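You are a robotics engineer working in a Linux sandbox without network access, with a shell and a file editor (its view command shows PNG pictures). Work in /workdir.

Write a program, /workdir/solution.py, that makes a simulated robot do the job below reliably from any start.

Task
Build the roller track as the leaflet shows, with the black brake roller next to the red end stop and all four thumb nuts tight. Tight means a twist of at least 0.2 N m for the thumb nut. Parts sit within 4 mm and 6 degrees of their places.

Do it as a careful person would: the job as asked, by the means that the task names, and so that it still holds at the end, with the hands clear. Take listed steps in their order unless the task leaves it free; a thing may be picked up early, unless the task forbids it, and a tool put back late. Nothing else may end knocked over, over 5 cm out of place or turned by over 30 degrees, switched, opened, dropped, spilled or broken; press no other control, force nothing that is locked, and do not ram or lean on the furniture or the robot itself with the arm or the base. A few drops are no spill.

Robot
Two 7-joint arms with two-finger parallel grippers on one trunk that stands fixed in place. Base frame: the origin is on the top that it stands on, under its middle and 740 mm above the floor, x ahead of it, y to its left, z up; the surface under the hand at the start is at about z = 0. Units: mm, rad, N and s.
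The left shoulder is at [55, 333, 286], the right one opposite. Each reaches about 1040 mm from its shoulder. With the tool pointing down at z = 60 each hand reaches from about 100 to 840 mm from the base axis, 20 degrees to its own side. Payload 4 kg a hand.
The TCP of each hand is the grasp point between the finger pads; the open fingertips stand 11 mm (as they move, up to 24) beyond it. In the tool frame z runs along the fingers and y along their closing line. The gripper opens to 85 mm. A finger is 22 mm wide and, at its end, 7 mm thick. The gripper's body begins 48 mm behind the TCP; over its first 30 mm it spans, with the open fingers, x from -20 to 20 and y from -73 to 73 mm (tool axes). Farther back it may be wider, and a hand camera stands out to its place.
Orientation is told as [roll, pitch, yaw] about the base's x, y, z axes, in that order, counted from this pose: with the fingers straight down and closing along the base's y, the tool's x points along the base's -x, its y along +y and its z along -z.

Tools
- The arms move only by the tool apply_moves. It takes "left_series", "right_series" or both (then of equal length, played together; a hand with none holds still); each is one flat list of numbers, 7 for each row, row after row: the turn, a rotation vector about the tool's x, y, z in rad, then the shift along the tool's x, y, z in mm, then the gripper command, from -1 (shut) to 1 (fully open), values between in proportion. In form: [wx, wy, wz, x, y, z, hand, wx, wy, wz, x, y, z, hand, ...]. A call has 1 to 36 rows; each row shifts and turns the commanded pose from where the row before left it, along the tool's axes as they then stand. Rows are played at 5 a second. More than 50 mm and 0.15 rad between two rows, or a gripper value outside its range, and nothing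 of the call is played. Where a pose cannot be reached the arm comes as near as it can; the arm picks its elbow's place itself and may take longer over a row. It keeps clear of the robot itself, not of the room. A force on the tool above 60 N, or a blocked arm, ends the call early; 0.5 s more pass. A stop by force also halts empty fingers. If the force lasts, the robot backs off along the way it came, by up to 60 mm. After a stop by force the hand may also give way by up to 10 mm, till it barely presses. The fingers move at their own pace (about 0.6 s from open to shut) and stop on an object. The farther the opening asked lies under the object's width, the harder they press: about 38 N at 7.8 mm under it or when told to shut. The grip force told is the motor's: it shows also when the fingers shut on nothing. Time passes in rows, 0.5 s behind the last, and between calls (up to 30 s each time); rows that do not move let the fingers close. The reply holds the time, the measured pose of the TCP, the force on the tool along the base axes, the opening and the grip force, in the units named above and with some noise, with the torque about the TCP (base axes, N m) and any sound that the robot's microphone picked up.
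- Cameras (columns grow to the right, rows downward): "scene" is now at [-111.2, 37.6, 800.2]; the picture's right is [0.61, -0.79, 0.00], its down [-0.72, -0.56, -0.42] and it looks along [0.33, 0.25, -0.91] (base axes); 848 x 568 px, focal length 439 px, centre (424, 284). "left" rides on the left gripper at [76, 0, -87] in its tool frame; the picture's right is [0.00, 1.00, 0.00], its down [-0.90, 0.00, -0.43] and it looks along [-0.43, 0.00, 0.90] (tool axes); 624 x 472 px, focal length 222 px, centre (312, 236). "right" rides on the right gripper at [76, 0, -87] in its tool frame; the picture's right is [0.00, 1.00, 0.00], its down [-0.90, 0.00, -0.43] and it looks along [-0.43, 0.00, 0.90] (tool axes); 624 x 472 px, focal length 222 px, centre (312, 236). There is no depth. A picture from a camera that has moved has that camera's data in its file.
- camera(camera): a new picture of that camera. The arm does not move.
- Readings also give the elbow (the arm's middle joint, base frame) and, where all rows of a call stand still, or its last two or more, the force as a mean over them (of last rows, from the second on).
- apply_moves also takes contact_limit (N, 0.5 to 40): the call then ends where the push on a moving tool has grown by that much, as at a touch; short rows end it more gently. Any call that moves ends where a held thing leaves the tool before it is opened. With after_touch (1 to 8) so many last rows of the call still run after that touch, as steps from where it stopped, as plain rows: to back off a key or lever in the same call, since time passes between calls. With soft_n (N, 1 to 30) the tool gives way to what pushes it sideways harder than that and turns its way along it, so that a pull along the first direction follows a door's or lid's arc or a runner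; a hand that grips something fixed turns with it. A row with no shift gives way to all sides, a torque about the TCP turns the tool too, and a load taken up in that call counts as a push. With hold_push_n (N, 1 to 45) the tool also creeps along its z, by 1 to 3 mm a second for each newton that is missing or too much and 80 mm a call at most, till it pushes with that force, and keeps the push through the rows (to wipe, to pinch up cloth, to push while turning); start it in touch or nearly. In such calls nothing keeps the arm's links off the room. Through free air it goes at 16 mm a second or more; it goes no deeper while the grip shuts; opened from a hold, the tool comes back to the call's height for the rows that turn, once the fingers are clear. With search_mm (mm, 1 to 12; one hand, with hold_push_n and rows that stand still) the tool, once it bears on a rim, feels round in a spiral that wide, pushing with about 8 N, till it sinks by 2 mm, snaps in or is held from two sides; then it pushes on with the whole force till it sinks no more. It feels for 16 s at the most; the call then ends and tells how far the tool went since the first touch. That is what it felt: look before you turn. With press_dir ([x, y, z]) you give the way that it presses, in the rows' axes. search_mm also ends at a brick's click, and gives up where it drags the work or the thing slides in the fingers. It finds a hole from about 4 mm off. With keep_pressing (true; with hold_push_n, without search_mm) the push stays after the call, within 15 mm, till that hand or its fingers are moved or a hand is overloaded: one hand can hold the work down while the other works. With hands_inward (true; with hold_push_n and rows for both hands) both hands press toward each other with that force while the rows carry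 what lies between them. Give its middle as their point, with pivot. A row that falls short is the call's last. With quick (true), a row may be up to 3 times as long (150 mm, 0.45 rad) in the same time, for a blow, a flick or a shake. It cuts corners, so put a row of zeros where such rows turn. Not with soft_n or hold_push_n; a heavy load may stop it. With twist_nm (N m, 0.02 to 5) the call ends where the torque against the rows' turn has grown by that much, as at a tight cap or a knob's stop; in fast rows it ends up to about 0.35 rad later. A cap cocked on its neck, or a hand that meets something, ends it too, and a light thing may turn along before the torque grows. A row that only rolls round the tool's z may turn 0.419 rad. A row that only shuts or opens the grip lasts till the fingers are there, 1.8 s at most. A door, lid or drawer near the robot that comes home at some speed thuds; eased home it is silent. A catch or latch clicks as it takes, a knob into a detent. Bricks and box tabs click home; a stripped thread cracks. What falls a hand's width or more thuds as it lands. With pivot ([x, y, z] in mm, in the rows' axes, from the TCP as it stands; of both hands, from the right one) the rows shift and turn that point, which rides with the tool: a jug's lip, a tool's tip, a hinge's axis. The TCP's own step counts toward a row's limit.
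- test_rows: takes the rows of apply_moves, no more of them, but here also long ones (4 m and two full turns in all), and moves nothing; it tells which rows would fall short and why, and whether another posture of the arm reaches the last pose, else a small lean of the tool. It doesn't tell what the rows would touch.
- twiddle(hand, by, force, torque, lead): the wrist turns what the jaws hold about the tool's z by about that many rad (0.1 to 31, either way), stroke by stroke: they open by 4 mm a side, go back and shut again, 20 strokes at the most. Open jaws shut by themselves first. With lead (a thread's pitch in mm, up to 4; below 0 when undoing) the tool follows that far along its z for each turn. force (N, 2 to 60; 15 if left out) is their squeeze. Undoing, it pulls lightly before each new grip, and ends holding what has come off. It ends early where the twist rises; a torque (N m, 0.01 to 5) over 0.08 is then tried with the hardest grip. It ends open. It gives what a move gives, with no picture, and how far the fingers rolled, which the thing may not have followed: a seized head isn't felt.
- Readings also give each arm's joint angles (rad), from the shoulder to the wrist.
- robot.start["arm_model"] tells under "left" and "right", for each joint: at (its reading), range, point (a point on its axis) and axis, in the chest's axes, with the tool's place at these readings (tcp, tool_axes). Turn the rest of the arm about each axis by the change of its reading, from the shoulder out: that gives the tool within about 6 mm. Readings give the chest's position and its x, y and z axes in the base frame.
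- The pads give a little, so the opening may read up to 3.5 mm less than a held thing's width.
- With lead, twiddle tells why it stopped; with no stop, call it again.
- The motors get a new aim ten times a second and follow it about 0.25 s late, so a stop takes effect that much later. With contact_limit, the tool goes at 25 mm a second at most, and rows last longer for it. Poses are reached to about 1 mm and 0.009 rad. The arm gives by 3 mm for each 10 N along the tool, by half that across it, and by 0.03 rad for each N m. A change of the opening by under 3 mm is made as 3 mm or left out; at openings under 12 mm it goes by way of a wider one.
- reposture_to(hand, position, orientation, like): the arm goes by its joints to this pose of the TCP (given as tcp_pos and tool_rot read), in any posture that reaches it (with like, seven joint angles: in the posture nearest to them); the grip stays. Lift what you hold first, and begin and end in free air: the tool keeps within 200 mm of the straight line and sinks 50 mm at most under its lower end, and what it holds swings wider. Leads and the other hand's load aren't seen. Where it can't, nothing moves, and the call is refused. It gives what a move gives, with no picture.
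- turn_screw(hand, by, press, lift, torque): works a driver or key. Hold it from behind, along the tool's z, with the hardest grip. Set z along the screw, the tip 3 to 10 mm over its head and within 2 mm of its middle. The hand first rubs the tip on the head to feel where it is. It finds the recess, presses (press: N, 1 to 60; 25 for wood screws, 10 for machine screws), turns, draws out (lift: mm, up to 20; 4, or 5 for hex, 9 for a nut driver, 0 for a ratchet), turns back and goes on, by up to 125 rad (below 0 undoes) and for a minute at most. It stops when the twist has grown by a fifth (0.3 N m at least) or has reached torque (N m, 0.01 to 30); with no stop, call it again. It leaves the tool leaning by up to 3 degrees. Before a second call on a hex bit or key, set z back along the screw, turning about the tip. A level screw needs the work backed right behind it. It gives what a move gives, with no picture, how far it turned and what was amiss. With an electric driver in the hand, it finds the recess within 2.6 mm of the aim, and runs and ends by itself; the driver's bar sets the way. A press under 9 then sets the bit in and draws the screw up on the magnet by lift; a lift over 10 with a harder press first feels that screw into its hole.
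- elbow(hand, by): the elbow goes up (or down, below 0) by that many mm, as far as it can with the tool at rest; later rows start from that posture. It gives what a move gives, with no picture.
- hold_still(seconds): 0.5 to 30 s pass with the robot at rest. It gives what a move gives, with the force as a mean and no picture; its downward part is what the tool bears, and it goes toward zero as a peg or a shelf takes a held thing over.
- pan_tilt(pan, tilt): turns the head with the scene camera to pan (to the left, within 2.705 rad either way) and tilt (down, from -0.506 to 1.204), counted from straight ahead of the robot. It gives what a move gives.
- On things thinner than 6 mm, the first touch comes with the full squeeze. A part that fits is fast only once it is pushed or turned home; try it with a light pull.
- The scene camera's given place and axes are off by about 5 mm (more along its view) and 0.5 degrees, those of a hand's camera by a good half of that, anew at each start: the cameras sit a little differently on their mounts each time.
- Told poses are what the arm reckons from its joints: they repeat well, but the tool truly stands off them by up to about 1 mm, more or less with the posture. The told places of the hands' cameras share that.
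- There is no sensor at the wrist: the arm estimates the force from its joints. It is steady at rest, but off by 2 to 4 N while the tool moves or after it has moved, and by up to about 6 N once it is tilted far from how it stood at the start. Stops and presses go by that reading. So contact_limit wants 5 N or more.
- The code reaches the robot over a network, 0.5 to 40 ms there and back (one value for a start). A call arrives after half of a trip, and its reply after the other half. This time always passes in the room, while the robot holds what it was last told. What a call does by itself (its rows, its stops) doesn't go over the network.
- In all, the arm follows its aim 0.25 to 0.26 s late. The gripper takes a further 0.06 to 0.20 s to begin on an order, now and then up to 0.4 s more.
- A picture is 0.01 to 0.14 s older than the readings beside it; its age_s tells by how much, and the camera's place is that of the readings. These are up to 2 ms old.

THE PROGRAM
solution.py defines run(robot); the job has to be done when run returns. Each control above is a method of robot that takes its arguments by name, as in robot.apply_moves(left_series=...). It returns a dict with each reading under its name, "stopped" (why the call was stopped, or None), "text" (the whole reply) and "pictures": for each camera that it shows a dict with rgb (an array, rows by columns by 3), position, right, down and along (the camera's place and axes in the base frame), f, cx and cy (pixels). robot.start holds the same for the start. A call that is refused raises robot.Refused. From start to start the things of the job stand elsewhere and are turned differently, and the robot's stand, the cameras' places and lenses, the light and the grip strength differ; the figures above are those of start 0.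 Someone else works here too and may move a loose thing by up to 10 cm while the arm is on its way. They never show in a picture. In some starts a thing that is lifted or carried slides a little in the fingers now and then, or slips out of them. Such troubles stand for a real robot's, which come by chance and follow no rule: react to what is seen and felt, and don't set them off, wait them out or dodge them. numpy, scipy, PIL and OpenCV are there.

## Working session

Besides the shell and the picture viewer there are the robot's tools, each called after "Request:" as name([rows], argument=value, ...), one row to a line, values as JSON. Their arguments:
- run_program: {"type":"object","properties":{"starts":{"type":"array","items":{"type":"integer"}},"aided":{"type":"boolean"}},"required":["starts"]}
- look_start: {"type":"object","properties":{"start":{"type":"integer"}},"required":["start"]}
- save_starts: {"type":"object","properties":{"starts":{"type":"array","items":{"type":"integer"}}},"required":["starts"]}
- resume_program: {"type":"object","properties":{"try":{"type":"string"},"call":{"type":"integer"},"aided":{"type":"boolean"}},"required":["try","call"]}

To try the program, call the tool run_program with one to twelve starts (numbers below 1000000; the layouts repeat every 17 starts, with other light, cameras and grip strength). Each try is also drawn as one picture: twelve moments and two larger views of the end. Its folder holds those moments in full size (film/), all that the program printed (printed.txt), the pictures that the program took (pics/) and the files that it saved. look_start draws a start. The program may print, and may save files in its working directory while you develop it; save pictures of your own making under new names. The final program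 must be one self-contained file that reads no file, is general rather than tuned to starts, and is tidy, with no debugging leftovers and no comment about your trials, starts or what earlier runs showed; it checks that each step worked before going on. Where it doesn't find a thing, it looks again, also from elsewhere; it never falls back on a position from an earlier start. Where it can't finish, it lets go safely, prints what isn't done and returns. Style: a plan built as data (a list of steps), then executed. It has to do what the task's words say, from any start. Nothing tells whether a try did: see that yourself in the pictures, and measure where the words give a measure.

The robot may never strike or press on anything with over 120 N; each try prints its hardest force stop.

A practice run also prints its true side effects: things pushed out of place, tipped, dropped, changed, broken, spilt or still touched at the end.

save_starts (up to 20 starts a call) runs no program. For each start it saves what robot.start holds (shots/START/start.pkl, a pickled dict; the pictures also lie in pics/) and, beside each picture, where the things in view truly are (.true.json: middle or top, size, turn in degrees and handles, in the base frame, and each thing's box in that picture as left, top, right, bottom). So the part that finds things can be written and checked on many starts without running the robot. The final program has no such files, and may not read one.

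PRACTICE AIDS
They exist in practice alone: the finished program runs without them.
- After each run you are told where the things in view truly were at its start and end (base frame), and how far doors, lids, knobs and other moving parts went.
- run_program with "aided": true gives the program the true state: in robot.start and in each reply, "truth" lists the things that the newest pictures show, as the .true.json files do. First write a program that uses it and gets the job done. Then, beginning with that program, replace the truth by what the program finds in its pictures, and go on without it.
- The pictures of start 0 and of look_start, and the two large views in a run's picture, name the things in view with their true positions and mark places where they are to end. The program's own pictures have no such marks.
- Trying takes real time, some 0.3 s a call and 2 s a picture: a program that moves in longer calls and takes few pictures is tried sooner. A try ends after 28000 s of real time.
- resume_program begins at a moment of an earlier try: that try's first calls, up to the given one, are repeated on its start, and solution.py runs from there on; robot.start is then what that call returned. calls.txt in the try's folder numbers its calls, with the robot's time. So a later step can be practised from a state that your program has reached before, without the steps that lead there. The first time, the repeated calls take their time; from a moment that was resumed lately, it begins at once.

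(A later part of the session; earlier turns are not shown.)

```bash
cd /workdir && cat src/60_job.py
```

```text
# ---------------------------------------------------------------- the plan

@dataclass(frozen=True, eq=False)
class Step:
    action: str          # a method of Job
    text: str
    part: Part = None
    seat: tuple = None   # x, y, z and yaw of the part in the frame's axes


ACROSS = np.pi / 2
NUT_LOOSE, NUT_TIGHT = 62.0, 56.0    # heights of a nut's middle
PLAN = [
    Step("survey", "find the frame"),
    Step("calibrate", "measure the frame"),
    *[Step("fit", f"fit track roller {k + 1}", ROLLER, (SLOTS[k], 0, 30, ACROSS)) for k in range(4)],
    Step("fit", "fit the brake roller", BRAKE, (SLOTS[4], 0, 30, ACROSS)),
    Step("fit", "fit the end stop", STOP, (SLOTS[5], 0, 40, ACROSS)),
    *[Step("fit", f"fit guide rail {k + 1}", RAIL, (0, y, 56, 0)) for k, y in enumerate((STUD_Y, -STUD_Y))],
    *[Step(action, f"{action} thumb nut {k + 1}", NUT, (*stud, NUT_LOOSE, 0))
      for k, stud in enumerate(STUDS) for action in ("fit", "tighten")],
    Step("inspect", "check the track"),
]
ATTEMPTS = 6
CLEAR = 86.0         # fingertips and loads travel at this height or above
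STAND_OFF = flat_pose(0, 0, -70)    # of a hand from a part that the other one holds
THREAD = 2 * np.pi * (NUT_LOOSE - NUT_TIGHT)    # rad from a nut's first turn to its seat
OVERRUN = 3.0        # rad that the fingers turn beyond that; they slip once the nut is tight


@dataclass
class Piece:
    """A part as a picture shows it."""
    part: Part
    pose: np.ndarray
    quality: float

    def is_at(self, other):
        return overlap(self.part, self.pose, other)


@dataclass
class Move:
    """One way to take a part from where it lies to a goal."""
    cost: float
    arm: Arm
    part: Part
    lying: np.ndarray
    goal: np.ndarray
    grip: np.ndarray      # the tool in the part's axes
    relay: bool = False   # the goal is a spot on the table, on the way to the seat
    sweep: bool = False   # the shut fingers push the part to the goal
    taking: np.ndarray = None    # in the part's axes, the other hand's tool that takes it over at the goal


def above(tool, width):
    """The pose over a grip from which the hand looks and travels."""
    return raised(tool, max(35.0, CLEAR + finger_tip(width) - tool[2, 3]))


def lifted(part, placed):
    """The part at the height at which it is carried."""
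    return raised(placed, max(25.0, CLEAR + part.half[2] - placed[2, 3]))


def levelled(placed):
    return flat_pose(*placed[:3, 3], heading(placed))


def is_in_seat(part, placed, seat):
    """Whether both ends of the part are at those of its seat. The next wrong places lie well beyond the limits."""
    along, across, under, over = {NUT: (4, 4, 9, 9), RAIL: (4.5, 6, 15, 5)}.get(part, (4.5, 4, 6, 6))
    ends = np.outer((-1, 1), [part.half[0] * (part is not NUT), 0, 0])
    found = apply(inverse(seat) @ placed, ends)
    off = found[found[:, 0].argsort()] - ends
    return ((off > [-along, -across, -under]) & (off < [along, across, over])).all()


class Job:
    """What is known of the table, and the actions that the plan names."""

    def __init__(self, robot):
        self.robot = robot
        readings = dict(robot.start)
        self.arms = [Arm(robot, name, readings) for name in HANDS]
        self.arm = None
        self.room = Room([arm.shoulder for arm in self.arms])
        self.views = deque(maxlen=7)
        self.frame = None
        self.fitted = {}    # step: pose of its part
        self.turned = defaultdict(float)    # seat: rad that its nut has been turned
        self.upset = set()  # kinds of parts that have given trouble, and may have fallen over
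        self.attempt = 0    # at the step under way
        self.move = None    # the one under way
        self.failed = []    # moves that ended in trouble

    # ------------------------------------------------------------ getting about

    def way(self, arm, goal):
        """Poses that rise to the travelling height and lead to a goal."""
        if arm.load is None:
            rise = CLEAR + finger_tip(arm.opening) - arm.aim[2, 3]
        else:
            part, hold = arm.load
            rise = CLEAR - apply(arm.aim @ hold, np.vstack(part.body))[:, 2].min()
        start = arm.polar_now()
        poses = between(arm.aim, raised(arm.aim, rise), 25) + [raised(arm.aim, rise)] if rise > 8 else []
        start[2] += rise * bool(poses)
        poses += route(arm, self.room, self.frame, start, arm.polar(goal[None])[0]) + [goal]
        return [tool for a, b in zip([arm.aim] + poses, poses) for tool in between(a, b, 49, 0.148)]

    def travel(self, arm, goal):
        """Go to a pose. Where the robot is in its own way, step aside, unwind the arm and go on from there."""
        arm.parked = False
        stopped = arm.play(self.way(arm, goal))
        if stopped == "out of reach":
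            steps = np.array([pose(shift) @ arm.aim for shift in rod(60, 0, 25, 2)])
            arm.ease(steps[np.minimum(arm.leeway(steps), self.room.clearance(steps, arm.spheres) / 20).argmax()])
            if arm.is_wound_up:
                arm.unwind()
            arm.follow(self.way(arm, goal))
        elif stopped:
            raise Trouble(stopped)

    def park(self, arm):
        """Put a hand aside, high up on its own side."""
        if arm.parked:
            return
        now = arm.polar_now()
        spots = [(430, bearing, 330) for bearing in (1.0, 1.4, 1.9)] + [(350, bearing, 520) for bearing in (-0.5, -0.2)]
        places = np.array([[radius, arm.side * bearing, z, np.clip(now[3] + change, 1.2, 5.1), 0, 0]
                           for radius, bearing, z in spots for change in (-1, 0, 1)])
        tools = arm.from_polar(places)
        cost = row_count(now, places) + 30 * ramp(self.room.clearance(tools, arm.spheres), 80, 0)
        cost += 100 * (places[:, 2] > 500) + 30 * ramp(np.linalg.norm((tools - self.frame)[:, :2, 3], axis=1), 600, 300)
        for index, place in enumerate(places):
            arc = np.linspace([place[0], now[1], *place[2:]], place, 12)
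            cost[index] += 1000 * (self.room.to_wall(arm.from_polar(arc)[:, :3, 3]).min() < 95)
        self.travel(arm, tools[cost.argmin()])
        if arm.is_wound_up:
            with suppress(self.robot.Refused):
                arm.unwind()
            self.travel(arm, tools[cost.argmin()])
        arm.parked = True

    def other(self, arm):
        return self.arms[arm is self.arms[0]]

    def use(self, arm):
        self.arm = arm
        self.park(self.other(arm))

    def distance_cost(self, arm, tools):
        return row_count(arm.polar_now(), arm.polar(tools)) / 50 + 0.5 * (arm is not self.arm)

    def viewpoint(self, arm, points, height, spins):
        """The best pose to see the points from, with its cost."""
        centre = points.mean(0)
        spots = flat_pose(*centre[:2], height)[None] + np.zeros((81, 1, 1))
        spots[:, :3, 3] += grid(*[np.linspace(-280, 280, 9)] * 2, [0])
        spots[:, :3, :3] = TOOL_DOWN
        places = np.array([[*place[:3], spin, 0, lean] for place in arm.polar(spots)
                           for spin in spins for lean in (-0.35, 0, 0.25)])
        tools = arm.from_polar(places)
        cost = effort(arm, self.room, tools, hand_spheres(85)) + 4 * (1 - arm.sees(tools, points))
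        distance = np.linalg.norm(ride(tools, arm.mount[None, :3, 3])[:, 0] - centre, axis=1)
        cost += distance / min(150, 1.5 * np.abs(points - centre).max() + 1)
        return cost.min(), tools[cost.argmin()]

    # ------------------------------------------------------------ looking

    def keep(self, view):
        self.room.note(view)
        self.views.appendleft(view)
        return view

    def look_from_head(self):
        return self.keep(View(self.robot.camera(camera="scene")["pictures"]["scene"]))

    def look(self, arm, in_depth=False):
        """A picture from a hand; in depth, with a second one from beside it."""
        view, here = arm.look(), arm.aim
        sides = np.array([raised(here, 15) @ flat_pose(0, shift, 0) for shift in (110, -110, 70, -70)])
        costs = effort(arm, self.room, sides, arm.spheres) + [0, 0, 1, 1]
        if in_depth and np.isfinite(costs.min()):
            with suppress(Trouble):
                arm.line(sides[costs.argmin()])
                view.beside.append(arm.look())
            arm.line(here)
        return self.keep(view)

    def look_at(self, centre, size=130, height=215):
        """Show a patch of the table to the hand that sees it best."""
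        points = centre * [1, 1, 0] + grid(*[np.linspace(-size, size, 5)] * 2, [20])
        points = points[self.room.distance(points) > 0]
        options = []
        for arm in self.arms if len(points) else []:
            cost, tool = self.viewpoint(arm, points, height, np.linspace(0.8, 5.5, 6))
            options.append((cost + self.distance_cost(arm, tool[None])[0], arm, tool))
        cost, arm, tool = min(options, key=lambda option: option[0], default=(np.inf, None, None))
        if np.isinf(cost):
            return None
        self.use(arm)
        arm.opening = 85
        with suppress(Trouble):
            self.travel(arm, tool)
        return self.look(arm)

    def pictures(self, part):
        """The latest pictures of the table, then new ones from all around.

        A nut is hard to see in the shade between the ends of the bars, so at last these are swept out."""
        yield from list(self.views)
        yield self.look_from_head()
        back = flat_pose(*self.frame[:3, 3], heading(self.room.wall))
        for x, y in ((0, -380), (0, 380), (0, 0), (-200, -300), (-200, 300), (-200, 0), (200, -380),
                     (200, 380), (0, -620), (0, 620), (170, 0)):
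            view = self.look_at(apply(back, [x, y, 0]))
            if view is not None:
                yield view
        for x, y in product((-155, 155), (-48, 0, 48)) if part is NUT else ():
            move = self.choose([Piece(UPSIDE_DOWN, self.frame @ flat_pose(x, y, 13), 0)], None)
            if move is not None:
                yield self.sweep(move)

    def built(self, kinds=(*ROLLERS, STOP, RAIL, NUT)):
        """(solids, pose) of the parts on the frame."""
        return [(step.part.body, placed) for step, placed in self.fitted.items() if step.part in kinds]

    def on_frame(self, placed, half_length=0):
        points = apply(inverse(self.frame) @ placed, grid(np.linspace(-1, 1, 7) * half_length, [0], [0]))
        return (np.abs(points[:, :2]) < [BAR_END + 12, BAR_Y + 22]).all(1).any()

    def in_pocket(self, part, placed):
        """Whether it is a nut that lies low by the ends of the bars, where the fingers have little room."""
        x, y, z = np.abs(apply(inverse(self.frame), placed[:3, 3]))
        return NUT in (part, part.upright) and 130 < x < BAR_END + 32 and y < BAR_Y - 10 and z < 30

    def find(self, part, view):
        """The loose parts of a kind that a picture shows, the surest first."""
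        kinds = [part] + [kind for kind in FALLEN if kind.upright is part and part in self.upset]
        for kind in set(kinds) - set(view.found):
            view.found[kind] = [self.measure(kind, view, guess, score)
                                for score, guess in self.search(kind, view) if score > 0.4]
        taken = view.outdated + [placed for step, placed in self.fitted.items() if step.part is part]
        found, sure = [], 0.45 if self.attempt < 3 else 0.36    # a fallen part needs more evidence
        for piece in sorted(sum((view.found[kind] for kind in kinds), []), key=lambda piece: -piece.quality):
            if piece.quality > (sure if piece.part.upright else 0.3) and not any(map(piece.is_at, taken)):
                found.append(piece)
                taken.append(piece.pose)
        return found

    def search(self, part, view):
        """Likely places of a part on the mat, within reach of the frame."""
        eye = view.camera[:3, 3]
        window = TABLE if view.tool is None else Window(*eye[:2], *[np.clip(2 * eye[2], 380, 600)] * 2)
        allowed = TABLE.values(cv2.blur(self.room.bare, (41, 41)), window.points) > 0.15
        allowed &= (self.room.distance(window.points) > 0) & window.inside(self.frame, 750, 420)
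        if NUT in (part, part.upright):
            places = search_nuts(view) + (search_fallen_nuts(view, part.levels[0]) if part.tipped else [])
            on_studs = silhouette(view, self.built([NUT]))
            places = [(score, place) for score, place in places if not view.values(on_studs, place[None, :3, 3])[0]]
        else:
            places = search_part(view, part, window, allowed)
        return [(score, place) for score, place in places
                if window.values(allowed, place[:3, 3]) and np.linalg.norm(place[:2, 3] - eye[:2]) < 2 * eye[2]]

    def measure(self, part, view, guess, score):
        """Fit a part to a likely place, in each way in which it may lie there."""
        ways = [(part.levels[0], 0.0)]
        may_slope = view.beside or part in self.upset and part is not NUT
        if view.tool is not None and self.on_frame(guess, part.half[0]):
            ways += [(level, 0.0) for level in part.levels[1:]]
            if may_slope and part.half[0] > 20:
                ways += product((part.half[2] + 22, part.levels[1] + 10), np.array([-1, 1]) * 18 / part.half[0])
        yaws = [0.0] if part.symmetry > 1 else np.arange(0, 2 * np.pi, np.pi / 4 if part.tipped else np.pi)
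        pieces = []
        for (level, tilt), yaw in product(ways, yaws):
            start = flat_pose(*view.on_level(view.project(guess[:3, 3]), level), heading(guess) + yaw) @ pitched(tilt)
            depth, roll, rock = 5 if part in ROLLERS else 0.5, 0.001, 0.001
            if level != part.levels[0]:
                depth, rock = (5, 0.08) if may_slope else (2, 0.005)
                roll, rock = (0.3, 0.3) if part.tipped else (roll, rock)
            swing = 0.4 if part.tipped else 0.06
            placed, share = fit(view, part.model, start, [10, 6, depth, roll, rock, swing], (10, 6, 3, 2))
            if (part.upright or part) in (STOP, RAIL) and share > 0.3:
                placed, share = fit(view, part.model, slid(view, part, placed, 75), [4, 2, depth, 0.001, rock, 0.01])
            share *= ramp(filling(view, part, placed), 0.55, 0.8) * (0.6 + 0.4 * score)
            pieces.append(Piece(part, placed, share * (0.92 if part.upright else 1)))
        return max(pieces, key=lambda piece: piece.quality)

    def frame_in(self, view, hidden):
        """The frame's pose as this picture shows it."""
        placed, share = fit(view, frame_model, self.frame, [1.2, 1.2, 0.6, 0.001, 0.001, 0.003], (5, 3, 2), hidden)
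        return levelled(placed) if share > 0.3 and apart(placed, self.frame) < 4 else self.frame

    def seat_in(self, view, step, hidden):
        """A step's seat as this picture shows it."""
        if step.part is not NUT:
            return self.frame_in(view, hidden + self.built()) @ flat_pose(*step.seat)
        guess = self.frame @ flat_pose(*step.seat[:2], 0)
< truncated lines 302-529 >
...     if share < part.well_seen:
            guesses += [expected @ nudge([slide, 0, drop, 0, tilt, 0])
                        for slide, drop, tilt in product((0, -8, 8), (0, -6), (0, -0.15, 0.15))]
        for guess in guesses:
            placed, other = fit(view, part.model, guess, [4, 0.4, 3, 0.003, 0.05, 0.003], (10, 6, 3, 2))
            if other > share + 0.12 or np.linalg.norm((guess - expected)[:3, 3]) > 8 and other > share + 0.02:
                best, share = placed, other
        if share < 0.3:
            raise Trouble(f"the {part.name} is not in the fingers as it should be")
        arm.load = part, inverse(view.tool) @ best

    def insert(self, step, move):
        """Carry the part over its seat, measure both in one picture, and set it in."""
        arm, part = move.arm, step.part
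        turned = inverse(self.frame @ flat_pose(*step.seat)) @ move.goal
        outward = self.frame[:3, 1] * np.sign(step.seat[1]) * (part is RAIL)
        hover = pose(-24 * outward) @ lifted(part, move.goal) @ flat_pose(22 * (part is NUT), 0, 0)
        lead = (STUD_TOP if part in (RAIL, NUT) else BAR_TOP) + part.half[2] + 7 - step.seat[2]
        ends = np.outer((-1, 1), [{RAIL: STUD_X, NUT: 0}.get(part, BAR_Y), 0, 0]) - UP * part.half[2]
        for _ in range(3):
            if self.on_frame(arm.tool) and arm.is_caught():
                return
            self.travel(arm, hover @ inverse(arm.load[1]))
            view = arm.look()
            self.measure_load(arm, view)
            hold = arm.load[1]
            seat = self.seat_in(view, step, [(part.body, view.tool @ hold)]) @ turned @ inverse(hold)
            if np.isinf(effort(arm, self.room, seat[None], hand_spheres(part.opening))[0]):
                break
            arm.settle(raised(seat, lead), 0.6, apply(hold, ends))
            met_rim = arm.sink(seat[2, 3])
            if part is RAIL and arm.tool[2, 3] < seat[2, 3] + 8:
                arm.jiggle()
            if not arm.holds(part):
                break
            if met_rim and part not in (RAIL, NUT):    # it may have tipped in the fingers, with one end on a bar
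                self.measure_load(arm, arm.look())
                if not is_in_seat(part, arm.tool @ arm.load[1], seat @ hold):
                    continue
            if arm.tool[2, 3] < seat[2, 3] + (3.5 if part in (RAIL, NUT) else 7) and apart(arm.tool, seat) < 4:
                return
        if not (arm.holds(part) and self.on_frame(arm.tool) and arm.is_caught()):
            raise Trouble(f"the {part.name} did not go into its seat")

    def hand_over(self, move):
        """Pass a fallen part to the other hand, which gets it upright, and lay it down again."""
        giver, taker, part = move.arm, self.other(move.arm), move.part
        self.travel(giver, move.goal @ inverse(giver.load[1]))
        self.measure_load(giver, giver.look())
        grip = giver.tool @ giver.load[1] @ move.taking
        taker.opening = part.upright.opening + 12
        self.travel(taker, grip @ STAND_OFF)
        if not taker.ease(grip):
            taker.grip(0)
        leaving = giver if taker.holds(part.upright) else taker
        taker.load = part.upright, inverse(move.taking) @ ON_SIDE
        leaving.load = None
        leaving.grip(part.opening if leaving is giver else part.upright.opening + 12)
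        self.arm = self.other(leaving)
        leaving.line(leaving.aim @ STAND_OFF)
        self.recover()

    def sweep(self, move):
        """Push a nut out of the frame with shut fingers, and look."""
        arm, start = move.arm, move.lying @ move.grip
        self.travel(arm, above(start, 0))
        arm.grip(0)
        arm.settle(raised(start, 62), 1.2)
        arm.lower(start[2, 3])
        arm.press(between(arm.aim, move.goal @ inverse(move.lying) @ arm.aim, 5.0))
        arm.line(raised(arm.aim, 65))
        return self.release(arm, move.part.opening)

    def set_down(self, arm, spot):
        """Lay the part on the table."""
        self.travel(arm, lifted(arm.load[0], spot) @ inverse(arm.load[1]))
        with suppress(Trouble):
            self.measure_load(arm, arm.look())
        arm.ease(raised(spot, -2) @ inverse(arm.load[1]))

    def release(self, arm, opening, in_depth=False):
        """Let go, rise and look at the place."""
        arm.load = None
        arm.grip(opening)
        arm.line(above(arm.aim, opening), 20)
        return self.look(arm, in_depth)

    def recover(self):
        """After trouble: empty the hand with care, and see how things stand."""
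        arm = self.arm
        if arm is None or arm.parked:
            return
        with suppress(Trouble):
            self.use(arm)
        if arm.load is not None and arm.holds(arm.load[0]):
            part, hold = arm.load
            placed = arm.aim @ hold
            yaws = heading(placed) + np.array([0, -0.8, 0.8, 1.6])
            spots = list(islice(self.free_spots(part, placed[:3, 3], yaws), 400))
            costs = [effort(arm, self.room, [spot, lifted(part, spot)] @ inverse(hold), arm.spheres).max()
                     + row_count(arm.polar_now(), arm.polar([spot] @ inverse(hold))[0]) / 30 for spot in spots]
            for index in np.argsort(costs)[:np.isfinite(costs).sum()][:15:5]:
                with suppress(Trouble, self.robot.Refused):
                    self.set_down(arm, spots[index])
                    break
            if arm.holds(part):
                arm.ease(raised(arm.aim, part.half[2] - (arm.aim @ hold)[2, 3] - 2))
        self.release(arm, max(arm.width + 7, 34))

    # ------------------------------------------------------------ the plan's actions

    def survey(self, _):
        """Find the frame, the wall and the leaflet."""
        if self.views:
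            pan, tilt = self.robot.start["head pan, tilt"]
            self.robot.pan_tilt(pan=pan + 0.35 * (-1) ** len(self.views), tilt=min(tilt, 1.1))
            self.look_from_head()
        else:
            for view in [arm.first_view for arm in self.arms] + [View(self.robot.start["pictures"]["scene"])]:
                self.keep(view)
        score, frame = search_frame(self.views)
        if score < 0.4:
            raise Trouble("the frame is not in view")
        self.room.find_wall(frame)
        self.frame = flat_pose(*frame[:3, 3], heading(self.room.wall) - ACROSS)
        behind = TABLE.inside(self.frame @ flat_pose(0, 195, 0), 400, 135)
        score, self.room.leaflet = search_leaflet(self.views, TABLE, behind, self.frame, heading(self.room.wall))
        if score < 0.45:
            raise Trouble("the leaflet is not in view")

    def calibrate(self, _):
        """Let each hand see the frame from several sides; that measures the frame and the hand's camera."""
        tops = apply(self.frame, np.vstack(FRAME_TOPS))
        views = {}
        for arm in reversed(self.arms):
            self.use(arm)
            arm.opening, arm.mount, views[arm] = 85, MOUNT, []
            for spin in sorted((0.9, 2.4, 3.9, 5.4), reverse=bool(arm.polar_now()[3] > np.pi)):
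                cost, tool = self.viewpoint(arm, tops, 150, (spin - 0.3, spin, spin + 0.3))
                if cost < 7:
                    self.travel(arm, tool)
                    views[arm].append(arm.look())
        frame, doubt = self.frame, 20.0
        for arm in sorted(self.arms, key=lambda arm: np.linalg.norm(arm.shoulder - frame[:3, 3])):
            shifts = (0, -9, 9, -18, 18) if doubt > 1 else (0,)    # one edge of a slot can pass for the other
            results = [calibrate(views[arm], frame @ flat_pose(shift, 0, 0), doubt) for shift in shifts]
            error, measured, share = max(results, key=lambda result: result[2])
            if share < 0.45:
                raise Trouble("the frame was not seen well")
            arm.mount = MOUNT @ error
            for view in views[arm]:
                view.camera = view.tool @ arm.mount
                del view.free
            frame, doubt = levelled(measured), 0.7
        views = sum(views.values(), [])
        self.frame = frame if stop_end_votes(views, frame) > 0 else frame @ flat_pose(0, 0, 0, np.pi)
        leaflet = self.room.leaflet
        window = Window(*leaflet[:2, 3], 300, 300, 2.5)
        score, place = search_leaflet(views, window, window.inside(leaflet, 40, 40), frame, heading(leaflet))
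        self.room.leaflet = place if score > 0.6 else leaflet
        for view in views:
            self.room.note(view)
        self.views.appendleft(views[-1])

    def fit(self, step):
        """Take a part to its seat, by way of a spot on the table if no hand reaches both."""
        part, goal = step.part, self.frame @ flat_pose(*step.seat)
        covered = self.attempt > 0 and part in (ROLLER, RAIL) and self.is_covered(step)
        for leg in range(6):
            move = self.approach(part, goal, part.half[0] if covered and leg == 0 else np.inf)
            if move.sweep:
                self.sweep(move)
                continue
            placed = self.seated(step, self.views[0]) if overlap(part, move.lying, goal) else None
            if placed is None:
                self.pick(move)
                if move.taking is not None:
                    self.hand_over(move)
                    continue
                if move.relay:
                    self.set_down(move.arm, move.goal)
                    self.release(move.arm, move.part.opening)
                    continue
                self.insert(step, move)
                self.release(move.arm, part.opening, part is RAIL)
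                placed = self.confirm(step, move.arm)
            if placed is not None:
                self.fitted[step] = placed
                return
            break
        raise Trouble(f"the {part.name} is not in its seat")

    def wrenches(self, stud):
        """For each hand and lean, the ranges of yaws in which it can turn a nut, each with its worth."""
        backs = grid((-7, 0, 7), np.array([-1, 1]) * (NUT.opening / 2 + 15), [finger_tip(NUT.opening) - 6])
        for arm, lean in product(self.arms, (0, -0.3, 0.3, -0.42, 0.42)):
            grip = NUT.grip(0, lean)
            room_for_elbow = self.room.to_wall(np.array([arm.shoulder, (arm.shoulder + stud) / 2])).min()
            half = np.clip((room_for_elbow - 140) / 130, 1.2, 2.4)
            yaws = np.arctan2(*(stud - arm.shoulder)[1::-1]) + np.pi + np.arange(-half, half + 0.01, 0.1)
            tools = np.array([flat_pose(*stud, yaw) @ grip for yaw in yaws])
            free = (arm.leeway(tools) > 0.05) & (self.room.clearance(tools, hand_spheres(NUT.opening)) > 12)
            x, y, _ = ride(inverse(self.frame) @ tools, backs).T
            past_stop = ((np.abs(x - SLOTS[5]) > STOP.half[1] + 3) | (np.abs(y) > STOP.half[0] + 3)).all(0)
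            worth = (0.3 if lean else 1) * (1.5 if arm is self.arm else 1)
            for usable, share in ((free & past_stop, 1), (free, 0.05)):    # open fingers can brush the end stop
                for low, high in stretches(yaws, usable):
                    if high - low > 0.55:
                        yield share * worth * (high - low), Wrench(arm, stud, lean, low, high)

    def tighten(self, step):
        """Run a nut down and on past its seat, until the pads slip and the wrist feels it resist."""
        stud = apply(self.frame, [*step.seat[:2], NUT_TIGHT + 0.5])
        _, wrench = max(self.wrenches(stud), key=lambda way: way[0], default=(0, None))
        if wrench is None:
            raise Trouble("no hand can turn this nut")
        arm = wrench.arm
        self.use(arm)
        arm.opening = NUT.opening
        over = above(wrench.tool(wrench.yaw), NUT.opening)
        if apart(arm.aim, over) > 8 or angle_between(arm.aim, over) > 0.1:
            self.travel(arm, over)
            self.look(arm)
        nut = self.confirm(step, arm)
        if nut is None:
            fitting = next(other for other in PLAN if other.seat == step.seat)
            self.fitted.pop(fitting, None)
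            self.turned[step.seat] = 0.0
            self.fit(fitting)
            raise Trouble("the nut had left its stud")
        wrench.put_on(nut)
        for _ in range(4):    # the thread may take only after some turns
            goal = max(THREAD + OVERRUN, self.turned[step.seat] + 2 * np.pi)
            while self.turned[step.seat] < goal:
                self.turned[step.seat] += wrench.turn(goal + 0.3 - self.turned[step.seat])
            tight = wrench.meets_resistance()
            if tight:
                break
        wrench.turn(1.5)    # a stop by twist eases back a little, so a plain stroke comes last
        self.release(arm, NUT.opening)
        if self.confirm(step, arm) is None or not tight:
            raise Trouble("the nut is not tight")

    def inspect(self, _):
        """See that all parts are still in their seats."""
        unseen = list(self.fitted)
        for target in (None, *unseen):
            if target is None:
                view = self.look_at(self.frame[:3, 3], 120, 190)
            elif target in unseen:
                view = self.look_at(self.fitted[target][:3, 3], 40, 150)
            else:
                continue
            unseen = [step for step in unseen if view is None or self.seated(step, view) is None]
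        if unseen:
            raise Trouble("not confirmed: " + ", ".join(step.text for step in unseen))

    def leave(self):
        for arm in sorted(self.arms, key=lambda arm: arm is not self.arm):
            with suppress(Trouble):
                self.park(arm)

    def carry_out(self, step):
        """Try a step several times. Returns whether it is done."""
        for attempt in range(1 if step.action == "inspect" else ATTEMPTS):
            self.attempt, self.move = attempt, None
            try:
                getattr(self, step.action)(step)
                return True
            except (Trouble, self.robot.Refused) as trouble:
                print(f"{step.text}: {trouble}")
                self.upset.add(step.part)
                self.failed += [self.move] if self.move else []
            with suppress(Trouble, self.robot.Refused):
                self.recover()
        return False


def overlap(part, a, b):
    """Whether two poses of a part can only be the same piece."""
    along, across = np.abs(apply(inverse(b), a[:3, 3])[:2])
    return along < 1.2 * part.half[0] and across < part.half[1] + 6


def stretches(values, chosen):
    """The first and the last value of each unbroken run of chosen ones."""
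    changes = np.flatnonzero(np.diff(np.concatenate([[0], chosen, [0]])))
    return zip(values[changes[::2]], values[changes[1::2] - 1])


def run(robot):
    job = Job(robot)
    left_to_do = list(PLAN)
    while left_to_do and job.carry_out(left_to_do[0]):
        left_to_do.pop(0)
    if job.frame is not None:
        job.leave()
    print("Not done: " + "; ".join(step.text for step in left_to_do) if left_to_do else "The track is built.")
```

```bash
cd /workdir && cat mock.py | head -80
```

```text
from dv import *
import sys
LAY=L('lay.pkl')
class Mock:
    class Refused(Exception): pass
    def __init__(s,n):
        s.start=L(f'shots/{n}/start.pkl');s.r=dict(s.start);s.rows=0;s.job=None;s.gap=99;s.top=0;s.ex=defaultdict(lambda:np.zeros(3,int))
        s.T={h:pose(s.r[h+'_tcp_pos'],Rotation.from_euler('xyz',s.r[h+'_tool_rot']).as_matrix()@TOOL_DOWN) for h in HANDS}
    def test_rows(s,**k): return {'text':'ok'}
    def apply_moves(s,**k):
        for a in s.job.arms:
            h=a.name
            if h+'_series' in k:
                q=list(s.r[h+'_joint angles']);sp=a.polar_now()[3]
                for r in np.reshape(k[h+'_series'],(-1,7)):
                    assert np.linalg.norm(r[3:6])<=50 and (np.linalg.norm(r[:3])<=.15 or (np.linalg.norm(r[[0,1,3,4,5]])<1e-3 and abs(r[2])<=.419)),r
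                    s.T[h]=s.T[h]@nudge(np.r_[r[3:6],r[:3]]);s.rows+=1;s.high=max(getattr(s,'high',0),s.T[h][2,3])
                    sp+=wrap(a.polar(s.T[h][None])[0,3]-sp);assert 0<sp<6.29,sp
                    s.gap=min(s.gap,s.job.room.clearance(s.T[h][None],a.spheres)[0])
                    if a.load:
                        s.top=max(s.top,s.T[h][2,3]*(a.load[0] is NUT));p=np.abs(apply(inverse(s.job.frame),s.T[h][:3,3]))
                        if s.T[h][2,3]>100 and 'hov' not in s.__dict__: s.ex[a.load[0].name[-3:]]+=[1,outside(p[0]-BAR_END,p[1]-79)<30,outside(p[0]-BAR_END,p[1]-79)<0]
                q[6]=a.side*(np.pi-sp);s.r[h+'_joint angles']=q
                s.r[h+'_tcp_pos']=s.T[h][:3,3];s.r[h+'_tool_rot']=Rotation.from_matrix(s.T[h][:3,:3]@TOOL_DOWN).as_euler('xyz')
        return {**{k:v for k,v in s.r.items() if k.startswith(HANDS)},'stopped':None,'text':''}
for n in map(int,sys.argv[1:]) if len(sys.argv)>1 else range(17):
    t0=time.time();r=Mock(n);J=Job(r);r.job=J;J.survey(None);o=[]
    try:
        tops=apply(J.frame,np.vstack(FRAME_TOPS))
        for arm in reversed(J.arms):
            J.use(arm);c=[]
            for spin in sorted((0.9,2.4,3.9,5.4),reverse=bool(arm.polar_now()[3]>np.pi)):
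                cost,tool=J.viewpoint(arm,tops,150,(spin-.3,spin,spin+.3));c.append(f'{arm.sees(tool[None],tops)[0]*100:.0f}'+('!' if cost>=7 else ''))
                if cost<7: J.travel(arm,tool)
            o.append('cal'+arm.name[0]+'/'.join(c))
        things={p:[flat_pose(*x['centre'],np.radians(x['yaw'])+(np.pi/2 if p in(ROLLER,BRAKE,STOP) else 0)) for x in LAY[n%17]['things'] if x['name']==p.name] for p in (ROLLER,BRAKE,STOP,RAIL,NUT)}
        for st in PLAN:
            if st.action=='fit':
                p=st.part;goal=J.frame@flat_pose(*st.seat)
                while things[p]:
                    m=J.choose([Piece(p,x,.5) for x in things[p]],goal)
                    if m is None: o.append(p.name[:2]+' NONE');break
                    a=m.arm;a.opening=p.opening;J.travel(a,above(m.lying@m.grip,p.opening));a.line(m.lying@m.grip);a.load=(p,inverse(m.grip))
                    J.travel(a,lifted(p,m.goal)@m.grip);r.hov=1;a.line(m.goal@m.grip);del r.hov;a.load=None;a.line(above(a.aim,p.opening))
                    things[p]=[x for x in things[p] if apart(x,m.lying)>1]
                    lean=-np.arcsin(m.grip[0,2])
                    o.append(p.name[:2]+a.name[0].upper()+(f'{lean:+.1f}' if abs(lean)>.01 else '')+('relay' if m.relay else '')+(f'({m.cost+1.5:.1f})' if m.cost>.5 else ''))
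                    if not m.relay: break
                    things[p]=[m.goal]+things[p]
                else: o.append(p.name[:2]+' missing')
            if st.action=='tighten':
                stud=apply(J.frame,[*st.seat[:2],56.5]);w=max(J.wrenches(stud),key=lambda w:w[0])[1];a,g,lo,hi=w.arm,NUT.grip(0,w.lean),w.low,w.low+w.span;o.append(f'[{a.name[0]}{hi-lo:.1f}'+(f'{-np.arcsin(g[0,2]):+.1f}' if g[2,2]>-.999 else '')+']');J.use(a);J.travel(a,above(flat_pose(*stud,lo)@g,36))
        J.leave()
    except Trouble as e: o.append('TROUBLE '+str(e))
    print(n,' '.join(o) if os.environ.get('V') else [x for x in o if 'NONE' in x or 'TROU' in x or 'relay' in x],' '.join(f'{k}{v}' for k,v in r.ex.items()),f'| rows {r.rows} gap {r.gap:.0f} top {r.top:.0f} high {r.high:.0f} {time.time()-t0:.0f}s',flush=True)
```

```bash
cd /workdir && sed -n 300,535p src/60_job.py
```

```text
            return self.frame_in(view, hidden + self.built()) @ flat_pose(*step.seat)
        guess = self.frame @ flat_pose(*step.seat[:2], 0)
        stud, share = fit(view, stud_model, guess, [1.2, 1.2, 0.2, 0, 0, 0], (4, 3, 2), hidden)
        return raised(stud if share > 0.4 and apart(stud, guess) < 3.5 else guess, step.seat[2])

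    def seated(self, step, view):
        """The part's pose, if the picture shows it in its seat."""
        part = step.part
        hidden = self.built({RAIL: (*ROLLERS, STOP, NUT), NUT: ()}.get(part, (RAIL,)))
        if part is NUT:
            seat = raised(self.frame @ flat_pose(*step.seat), -min(self.turned[step.seat], THREAD) / (2 * np.pi))
        else:
            seat = self.seat_in(view, step, [])
        rock = 0.04 if view.beside else 0.004
        placed, share = fit(view, part.model, seat, [1, 0.7, 2, 0.001, rock, 0.003], (4, 3, 2), hidden)
        rock = rock if part in (RAIL, NUT) else 0.04
        elsewhere, other = fit(view, part.model, seat, [3, 2, 3, 0.001, rock, 0.02], hidden=hidden)
        if other > share + (0.15 if part is RAIL else 0.05):
            placed, share = elsewhere, other
        shown = share > 0.4 and filling(view, part, placed, hidden) > 0.7
        return placed if shown and is_in_seat(part, placed, seat) else None

    def confirm(self, step, arm):
        """The part's pose, if it is in its seat. Where a hand's last picture leaves doubt, it looks again in depth."""
        placed = self.seated(step, self.views[0])
        return self.seated(step, self.look(arm, True)) if placed is None and not self.views[0].beside else placed

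    def is_covered(self, step):
        """Look whether a part lies over a step's seat; no other may be brought there then."""
        seat = self.frame @ flat_pose(*step.seat)
        view = self.look_at(seat[:3, 3], 90, 170)
        return view is not None and filling(view, step.part, seat, self.built()) > 0.25

    # ------------------------------------------------------------ choosing a grip

    def gap_to_track(self, points):
        """How far points are from the frame and the parts on it; below zero within or under them."""
        blocks = FRAME_BLOCKS + [apply(inverse(self.frame) @ placed, solid)
                                 for solids, placed in self.built() for solid in solids]
        lows, highs = np.array([[block.min(0) - 99 * UP, block.max(0)] for block in blocks]).swapaxes(0, 1)
        local = apply(inverse(self.frame), points)[..., None, :]
        return outside(*np.moveaxis(np.maximum(lows - local, local - highs), -1, 0)).min(-1)

    def crowding(self, part, lying, tools):
        """Cost of a hand that would come down on something beside the part."""
        half, tip = part.opening / 2, finger_tip(part.opening)
        pads = ride(tools, grid((-10, 0, 10), (-half - 7, -half - 3, half + 3, half + 7), [tip]))
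        beside = (np.abs(apply(inverse(lying), pads))[..., :2] > np.add(part.half[:2], 6)).any(-1)
        gap = np.minimum(self.gap_to_track(ride(tools, finger_points(part.opening))).min(1),
                         (self.gap_to_track(ride(tools, BODY[:, :3])) - BODY[:, 3]).min(1))
        return (beside & ~self.room.is_bare(pads)).mean(1) + 2 * ramp(gap, 3, -2) + ramp(gap, 0, -10)

    def moves(self, part, lying, goal, turns=None):
        """All ways to take a part to a goal or to one of its turns, the best first."""
        turns = part.turns if turns is None else turns
        moves = []
        for arm, (grip, awkward) in product(self.arms, part.grips):
            empty, loaded = hand_spheres(part.opening), loaded_spheres(part, inverse(grip))
            picks, puts = lying @ part.turns @ grip, goal @ turns @ grip
            costs = []
            for tools, placed, spheres in ((picks, lying, empty), (puts, goal, loaded)):
                high = raised(tools, lifted(part, placed)[2, 3] - placed[2, 3])
                costs.append(np.maximum(effort(arm, self.room, tools, empty), effort(arm, self.room, high, spheres)))
            costs[0] += self.distance_cost(arm, picks) + self.crowding(part, lying, picks)
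            for failed in self.failed:
                change = np.abs(inverse(failed.lying @ failed.grip) @ picks - np.eye(4))
                costs[0] += 0.7 * (failed.arm is arm) * (change[:, :3] < [0.15, 0.15, 0.15, 12]).all((1, 2))
            carry = row_count(arm.polar(picks)[:, None], arm.polar(puts)) / 40
            total = costs[0][:, None] + costs[1] + carry + awkward
            i, j = np.unravel_index(total.argmin(), total.shape)
            if np.isfinite(total[i, j]):
                moves.append(Move(total[i, j], arm, part, lying @ part.turns[i], goal @ turns[j], grip))
        return sorted(moves, key=lambda move: move.cost)

    def free_spots(self, part, near, yaws):
        """Places on the bare mat where a part can be laid down, the nearest first."""
        length, width, height = part.half
        footprint = grid(np.arange(-length - 30, length + 31, 6), np.arange(-width - 28, width + 29, 6), [0])
        centres = TABLE.points[::8, ::8].reshape(-1, 3)
        centres = centres[np.linalg.norm(centres - near * [1, 1, 0], axis=1).argsort()]
        for centre, yaw in product(centres[self.room.is_bare(centres)], yaws):
            spot = flat_pose(*centre[:2], height, yaw)
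            points = apply(spot, footprint)
            beside_frame = (np.abs(apply(inverse(self.frame), points))[:, :2] > [BAR_END + 5, BAR_Y + 20]).any(1)
            if beside_frame.all() and self.room.is_bare(points).all() and self.room.distance(points).min() > 30:
                yield spot

    def relays(self, part, lying, goal):
        """Ways to a spot on the table from which the part can go on to the goal."""
        yaws = [0.0] if part is NUT else [heading(lying), heading(goal), heading(goal) + ACROSS]
        middle = np.mean([arm.shoulder for arm in self.arms], 0) + [300, 0, 0]
        moves = []
        for spot in islice(self.free_spots(part, middle, yaws), 0, 90, 3):
            there, onward = self.moves(part, lying, spot), self.moves(part, spot, goal)
            if there and onward:
                moves.append(replace(there[0], cost=there[0].cost + onward[0].cost + 1, relay=True))
        return sorted(moves, key=lambda move: move.cost)

    def exchanges(self, part, lying, _):
        """Ways to take a fallen part to where the other hand can take it by its top."""
        moves = []
        for x, z, yaw, swing in product((270, 330, 390), (140, 200, 280), (0, np.pi), (0, -0.4, 0.4)):
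            meeting = flat_pose(x, 0, z, yaw + swing) @ nudge([0, 0, 0, -np.pi / 4, 0, 0])
            for move in self.moves(part, lying, meeting):
                far_end = flat_pose(0, 0, 0, np.pi * (move.grip[0, 3] < 0))
                taking = ON_SIDE @ far_end @ part.upright.grip(part.offsets[0], 0)
                cost = sum(effort(arm, self.room, meeting @ grip @ [np.eye(4), STAND_OFF], hand_spheres(part.opening))
                           for arm, grip in ((move.arm, move.grip), (self.other(move.arm), taking))).max()
                if move.arm.side * np.cos(yaw) > 0 and np.isfinite(cost):
                    moves.append(replace(move, cost=move.cost + 5 * cost, taking=taking))
        return moves

    def tiltings(self, part, lying, spot, tilt=1.25):
        """Ways to lay a fallen nut on a spot, turned toward upright by an angle. The leaning hand needs room."""
        goal = flat_pose(*spot[:2, 3], 12 if tilt else part.levels[0], heading(spot)) @ pitched(-tilt)
        for move in self.moves(part, lying, goal, turns=part.turns[:1]):
            overhang = self.room.overhang(move.lying @ move.grip) + self.room.overhang(goal @ move.grip)
            yield replace(move, cost=move.cost + 3 * overhang, relay=True)

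    def rightings(self, part, lying, _):
        """Ways to turn a fallen nut toward upright, or to take it to where that can be done."""
        moves = []
        for spot in islice(self.free_spots(part, lying[:3, 3], [0.0]), 0, 72, 12):
            for yaw, tilt in product(np.arange(0, 2 * np.pi, np.pi / 3), (1.25, 0)):
                there, onward = list(self.tiltings(part, lying, spot @ flat_pose(0, 0, 0, yaw), tilt)), 0.0
                if there and (part is UPSIDE_DOWN or not tilt):
                    then = ON_ITS_RIM if tilt else part
                    laid = flat_pose(*spot[:2, 3], then.levels[0], yaw)
                    onward = min((move.cost for move in self.tiltings(then, laid, laid)), default=np.inf)
                moves += [replace(move, cost=move.cost + onward / 2 + 3 * (not tilt)) for move in there]
        return [move for move in moves if np.isfinite(move.cost)]

    def sweeps(self, part, lying, _):
        """Ways to push a nut out from between the ends of the bars. The hand leans away from the nearer stud."""
        x, y, _ = apply(inverse(self.frame), lying[:3, 3])
        behind = max(x - 30, SLOTS[5] + 25) if x > 0 else min(x + 30, SLOTS[0] - 28)
        tips = self.frame @ nudge([behind, 0.8 * np.clip(y, -48, 48), 10, y / 130, 0, 0])
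        goal = pose(self.frame[:3, 0] * (np.sign(x) * (BAR_END + 30) - behind)) @ lying
        moves = []
        for arm, yaw in product(self.arms, (0, np.pi)):
            grip = inverse(lying) @ tips @ tool_pose(0, 0, finger_tip(0), yaw)
            tools = np.array([lying, goal, lifted(part, lying), lifted(part, goal)]) @ grip
            cost = 2 + effort(arm, self.room, tools, hand_spheres(30)).max() + self.distance_cost(arm, tools)[0]
            moves += [Move(cost, arm, part, lying, goal, grip, sweep=True)] * int(np.isfinite(cost))
        return moves

    def choose(self, pieces, goal):
        """The best move that the robot can make with any of the pieces. What lies on the frame comes first."""
        for usual in (self.moves, self.relays):
            moves = []
            for piece in pieces:
                part = piece.part
                kinds = [self.rightings if part.tipped else self.exchanges if part.upright else usual]
                if self.in_pocket(part, piece.pose):
                    kinds = [self.sweeps] + kinds * (part is NUT)
                bonus = 3 * piece.quality + 5 * self.on_frame(piece.pose, part.half[0])
                moves += [replace(move, cost=move.cost - bonus)
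                          for ways in kinds for move in ways(part, piece.pose, goal)]
            for move in sorted(moves, key=lambda move: move.cost)[:30]:
                self.use(move.arm)
                pick, put = (lifted(move.part, placed) @ move.grip for placed in (move.lying, move.goal))
                if move.arm.can_pass([pick, move.lying @ move.grip, pick, put, move.goal @ move.grip]) and (
                        move.taking is None or self.other(move.arm).can_pass([move.goal @ move.taking], later=True)):
                    self.move = move
                    return move
        return None

    # ------------------------------------------------------------ handling parts

    def approach(self, part, goal, within):
        """Bring a hand over a part that lies within a distance of its goal, and measure the part from there."""
        pictures, fresh = self.pictures(part), None
        for _ in range(40):
            view = fresh or next(pictures, None)
            if view is None:
                break
            pieces = [piece for piece in self.find(part, view) if apart(piece.pose, goal) < within]
            if view is fresh:
                pieces = [piece for piece in pieces if piece.is_at(move.lying)] or pieces
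            move = self.choose(pieces, goal)
            if move is None:
                fresh = None
                continue
            arm, kind = move.arm, move.part
            over = above(move.lying @ move.grip, kind.opening)
            for older in self.views:
                older.outdated.append(move.lying)
            measured = view is fresh and apart(view.tool, over) < 25 and angle_between(view.tool, over) < 0.3
            arm.opening = kind.opening
            if arm.parked or not measured:
                self.travel(arm, over)
            if measured:
                return move
            fresh = self.look(arm, part in self.upset or self.on_frame(move.lying, kind.half[0]))
        raise Trouble(f"no {part.name} found within reach")

    def sidestep(self, part, lying):
        """How far the fingers keep off a roller's middle, to pass a close neighbour."""
        if part not in ROLLERS:
            return 0.0
        pieces = [piece for kind in ROLLERS for piece in self.find(kind, self.views[0])]
        others = [apply(inverse(lying), piece.pose[:3, 3]) for piece in pieces]
        return -1.6 * np.sign(sum(np.sign(y) for x, y, _ in others if abs(x) < 60 and 20 < abs(y) < 41))

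    def pick(self, move):
        """Grip a part, and see where along it the fingers have closed."""
        arm, part = move.arm, move.part
        grip = move.lying @ flat_pose(0, self.sidestep(part, move.lying), 0) @ move.grip
        arm.settle(raised(grip, part.half[2] - part.tip_level + 12), 0.9 if part in ROLLERS else 1.8)
        arm.reach_down(grip[2, 3])
        arm.grip(0)
        if not arm.holds(part):
            raise Trouble(f"the fingers did not get the {part.name}")
        along, _, up = apply(move.grip @ inverse(arm.tool), move.lying[:3, 3])
        arm.load = part, inverse(move.grip) @ flat_pose(along, 0, up)
        if part.tipped:    # down here its outline is lost in the hand's shadow
            return
        self.measure_load(arm, arm.look(), [1.5, 0.4, 0.3, 0.002, 0.004, 0.003], min(part.half[0], 110))
        if apart(arm.tool @ arm.load[1], move.lying) > 15:
            self.release(arm, part.opening)
            raise Trouble(f"the {part.name} no longer lies where it was seen")

    @staticmethod
    def measure_load(arm, view, spread=(1.0, 0.4, 1.5, 0.003, 0.02, 0.003), reach=45):
        """Update how the part sits in the fingers. A large slide or turn needs clear evidence."""
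        part, hold = arm.load
        expected = view.tool @ hold
        best, share = fit(view, part.model, expected, spread, (5, 3, 2, 2))
        guesses = [] if NUT in (part, part.upright) else [slid(view, part, expected, reach)]
        if share < part.well_seen:
            guesses += [expected @ nudge([slide, 0, drop, 0, tilt, 0])
                        for slide, drop, tilt in product((0, -8, 8), (0, -6), (0, -0.15, 0.15))]
        for guess in guesses:
            placed, other = fit(view, part.model, guess, [4, 0.4, 3, 0.003, 0.05, 0.003], (10, 6, 3, 2))
            if other > share + 0.12 or np.linalg.norm((guess - expected)[:3, 3]) > 8 and other > share + 0.02:
                best, share = placed, other
```

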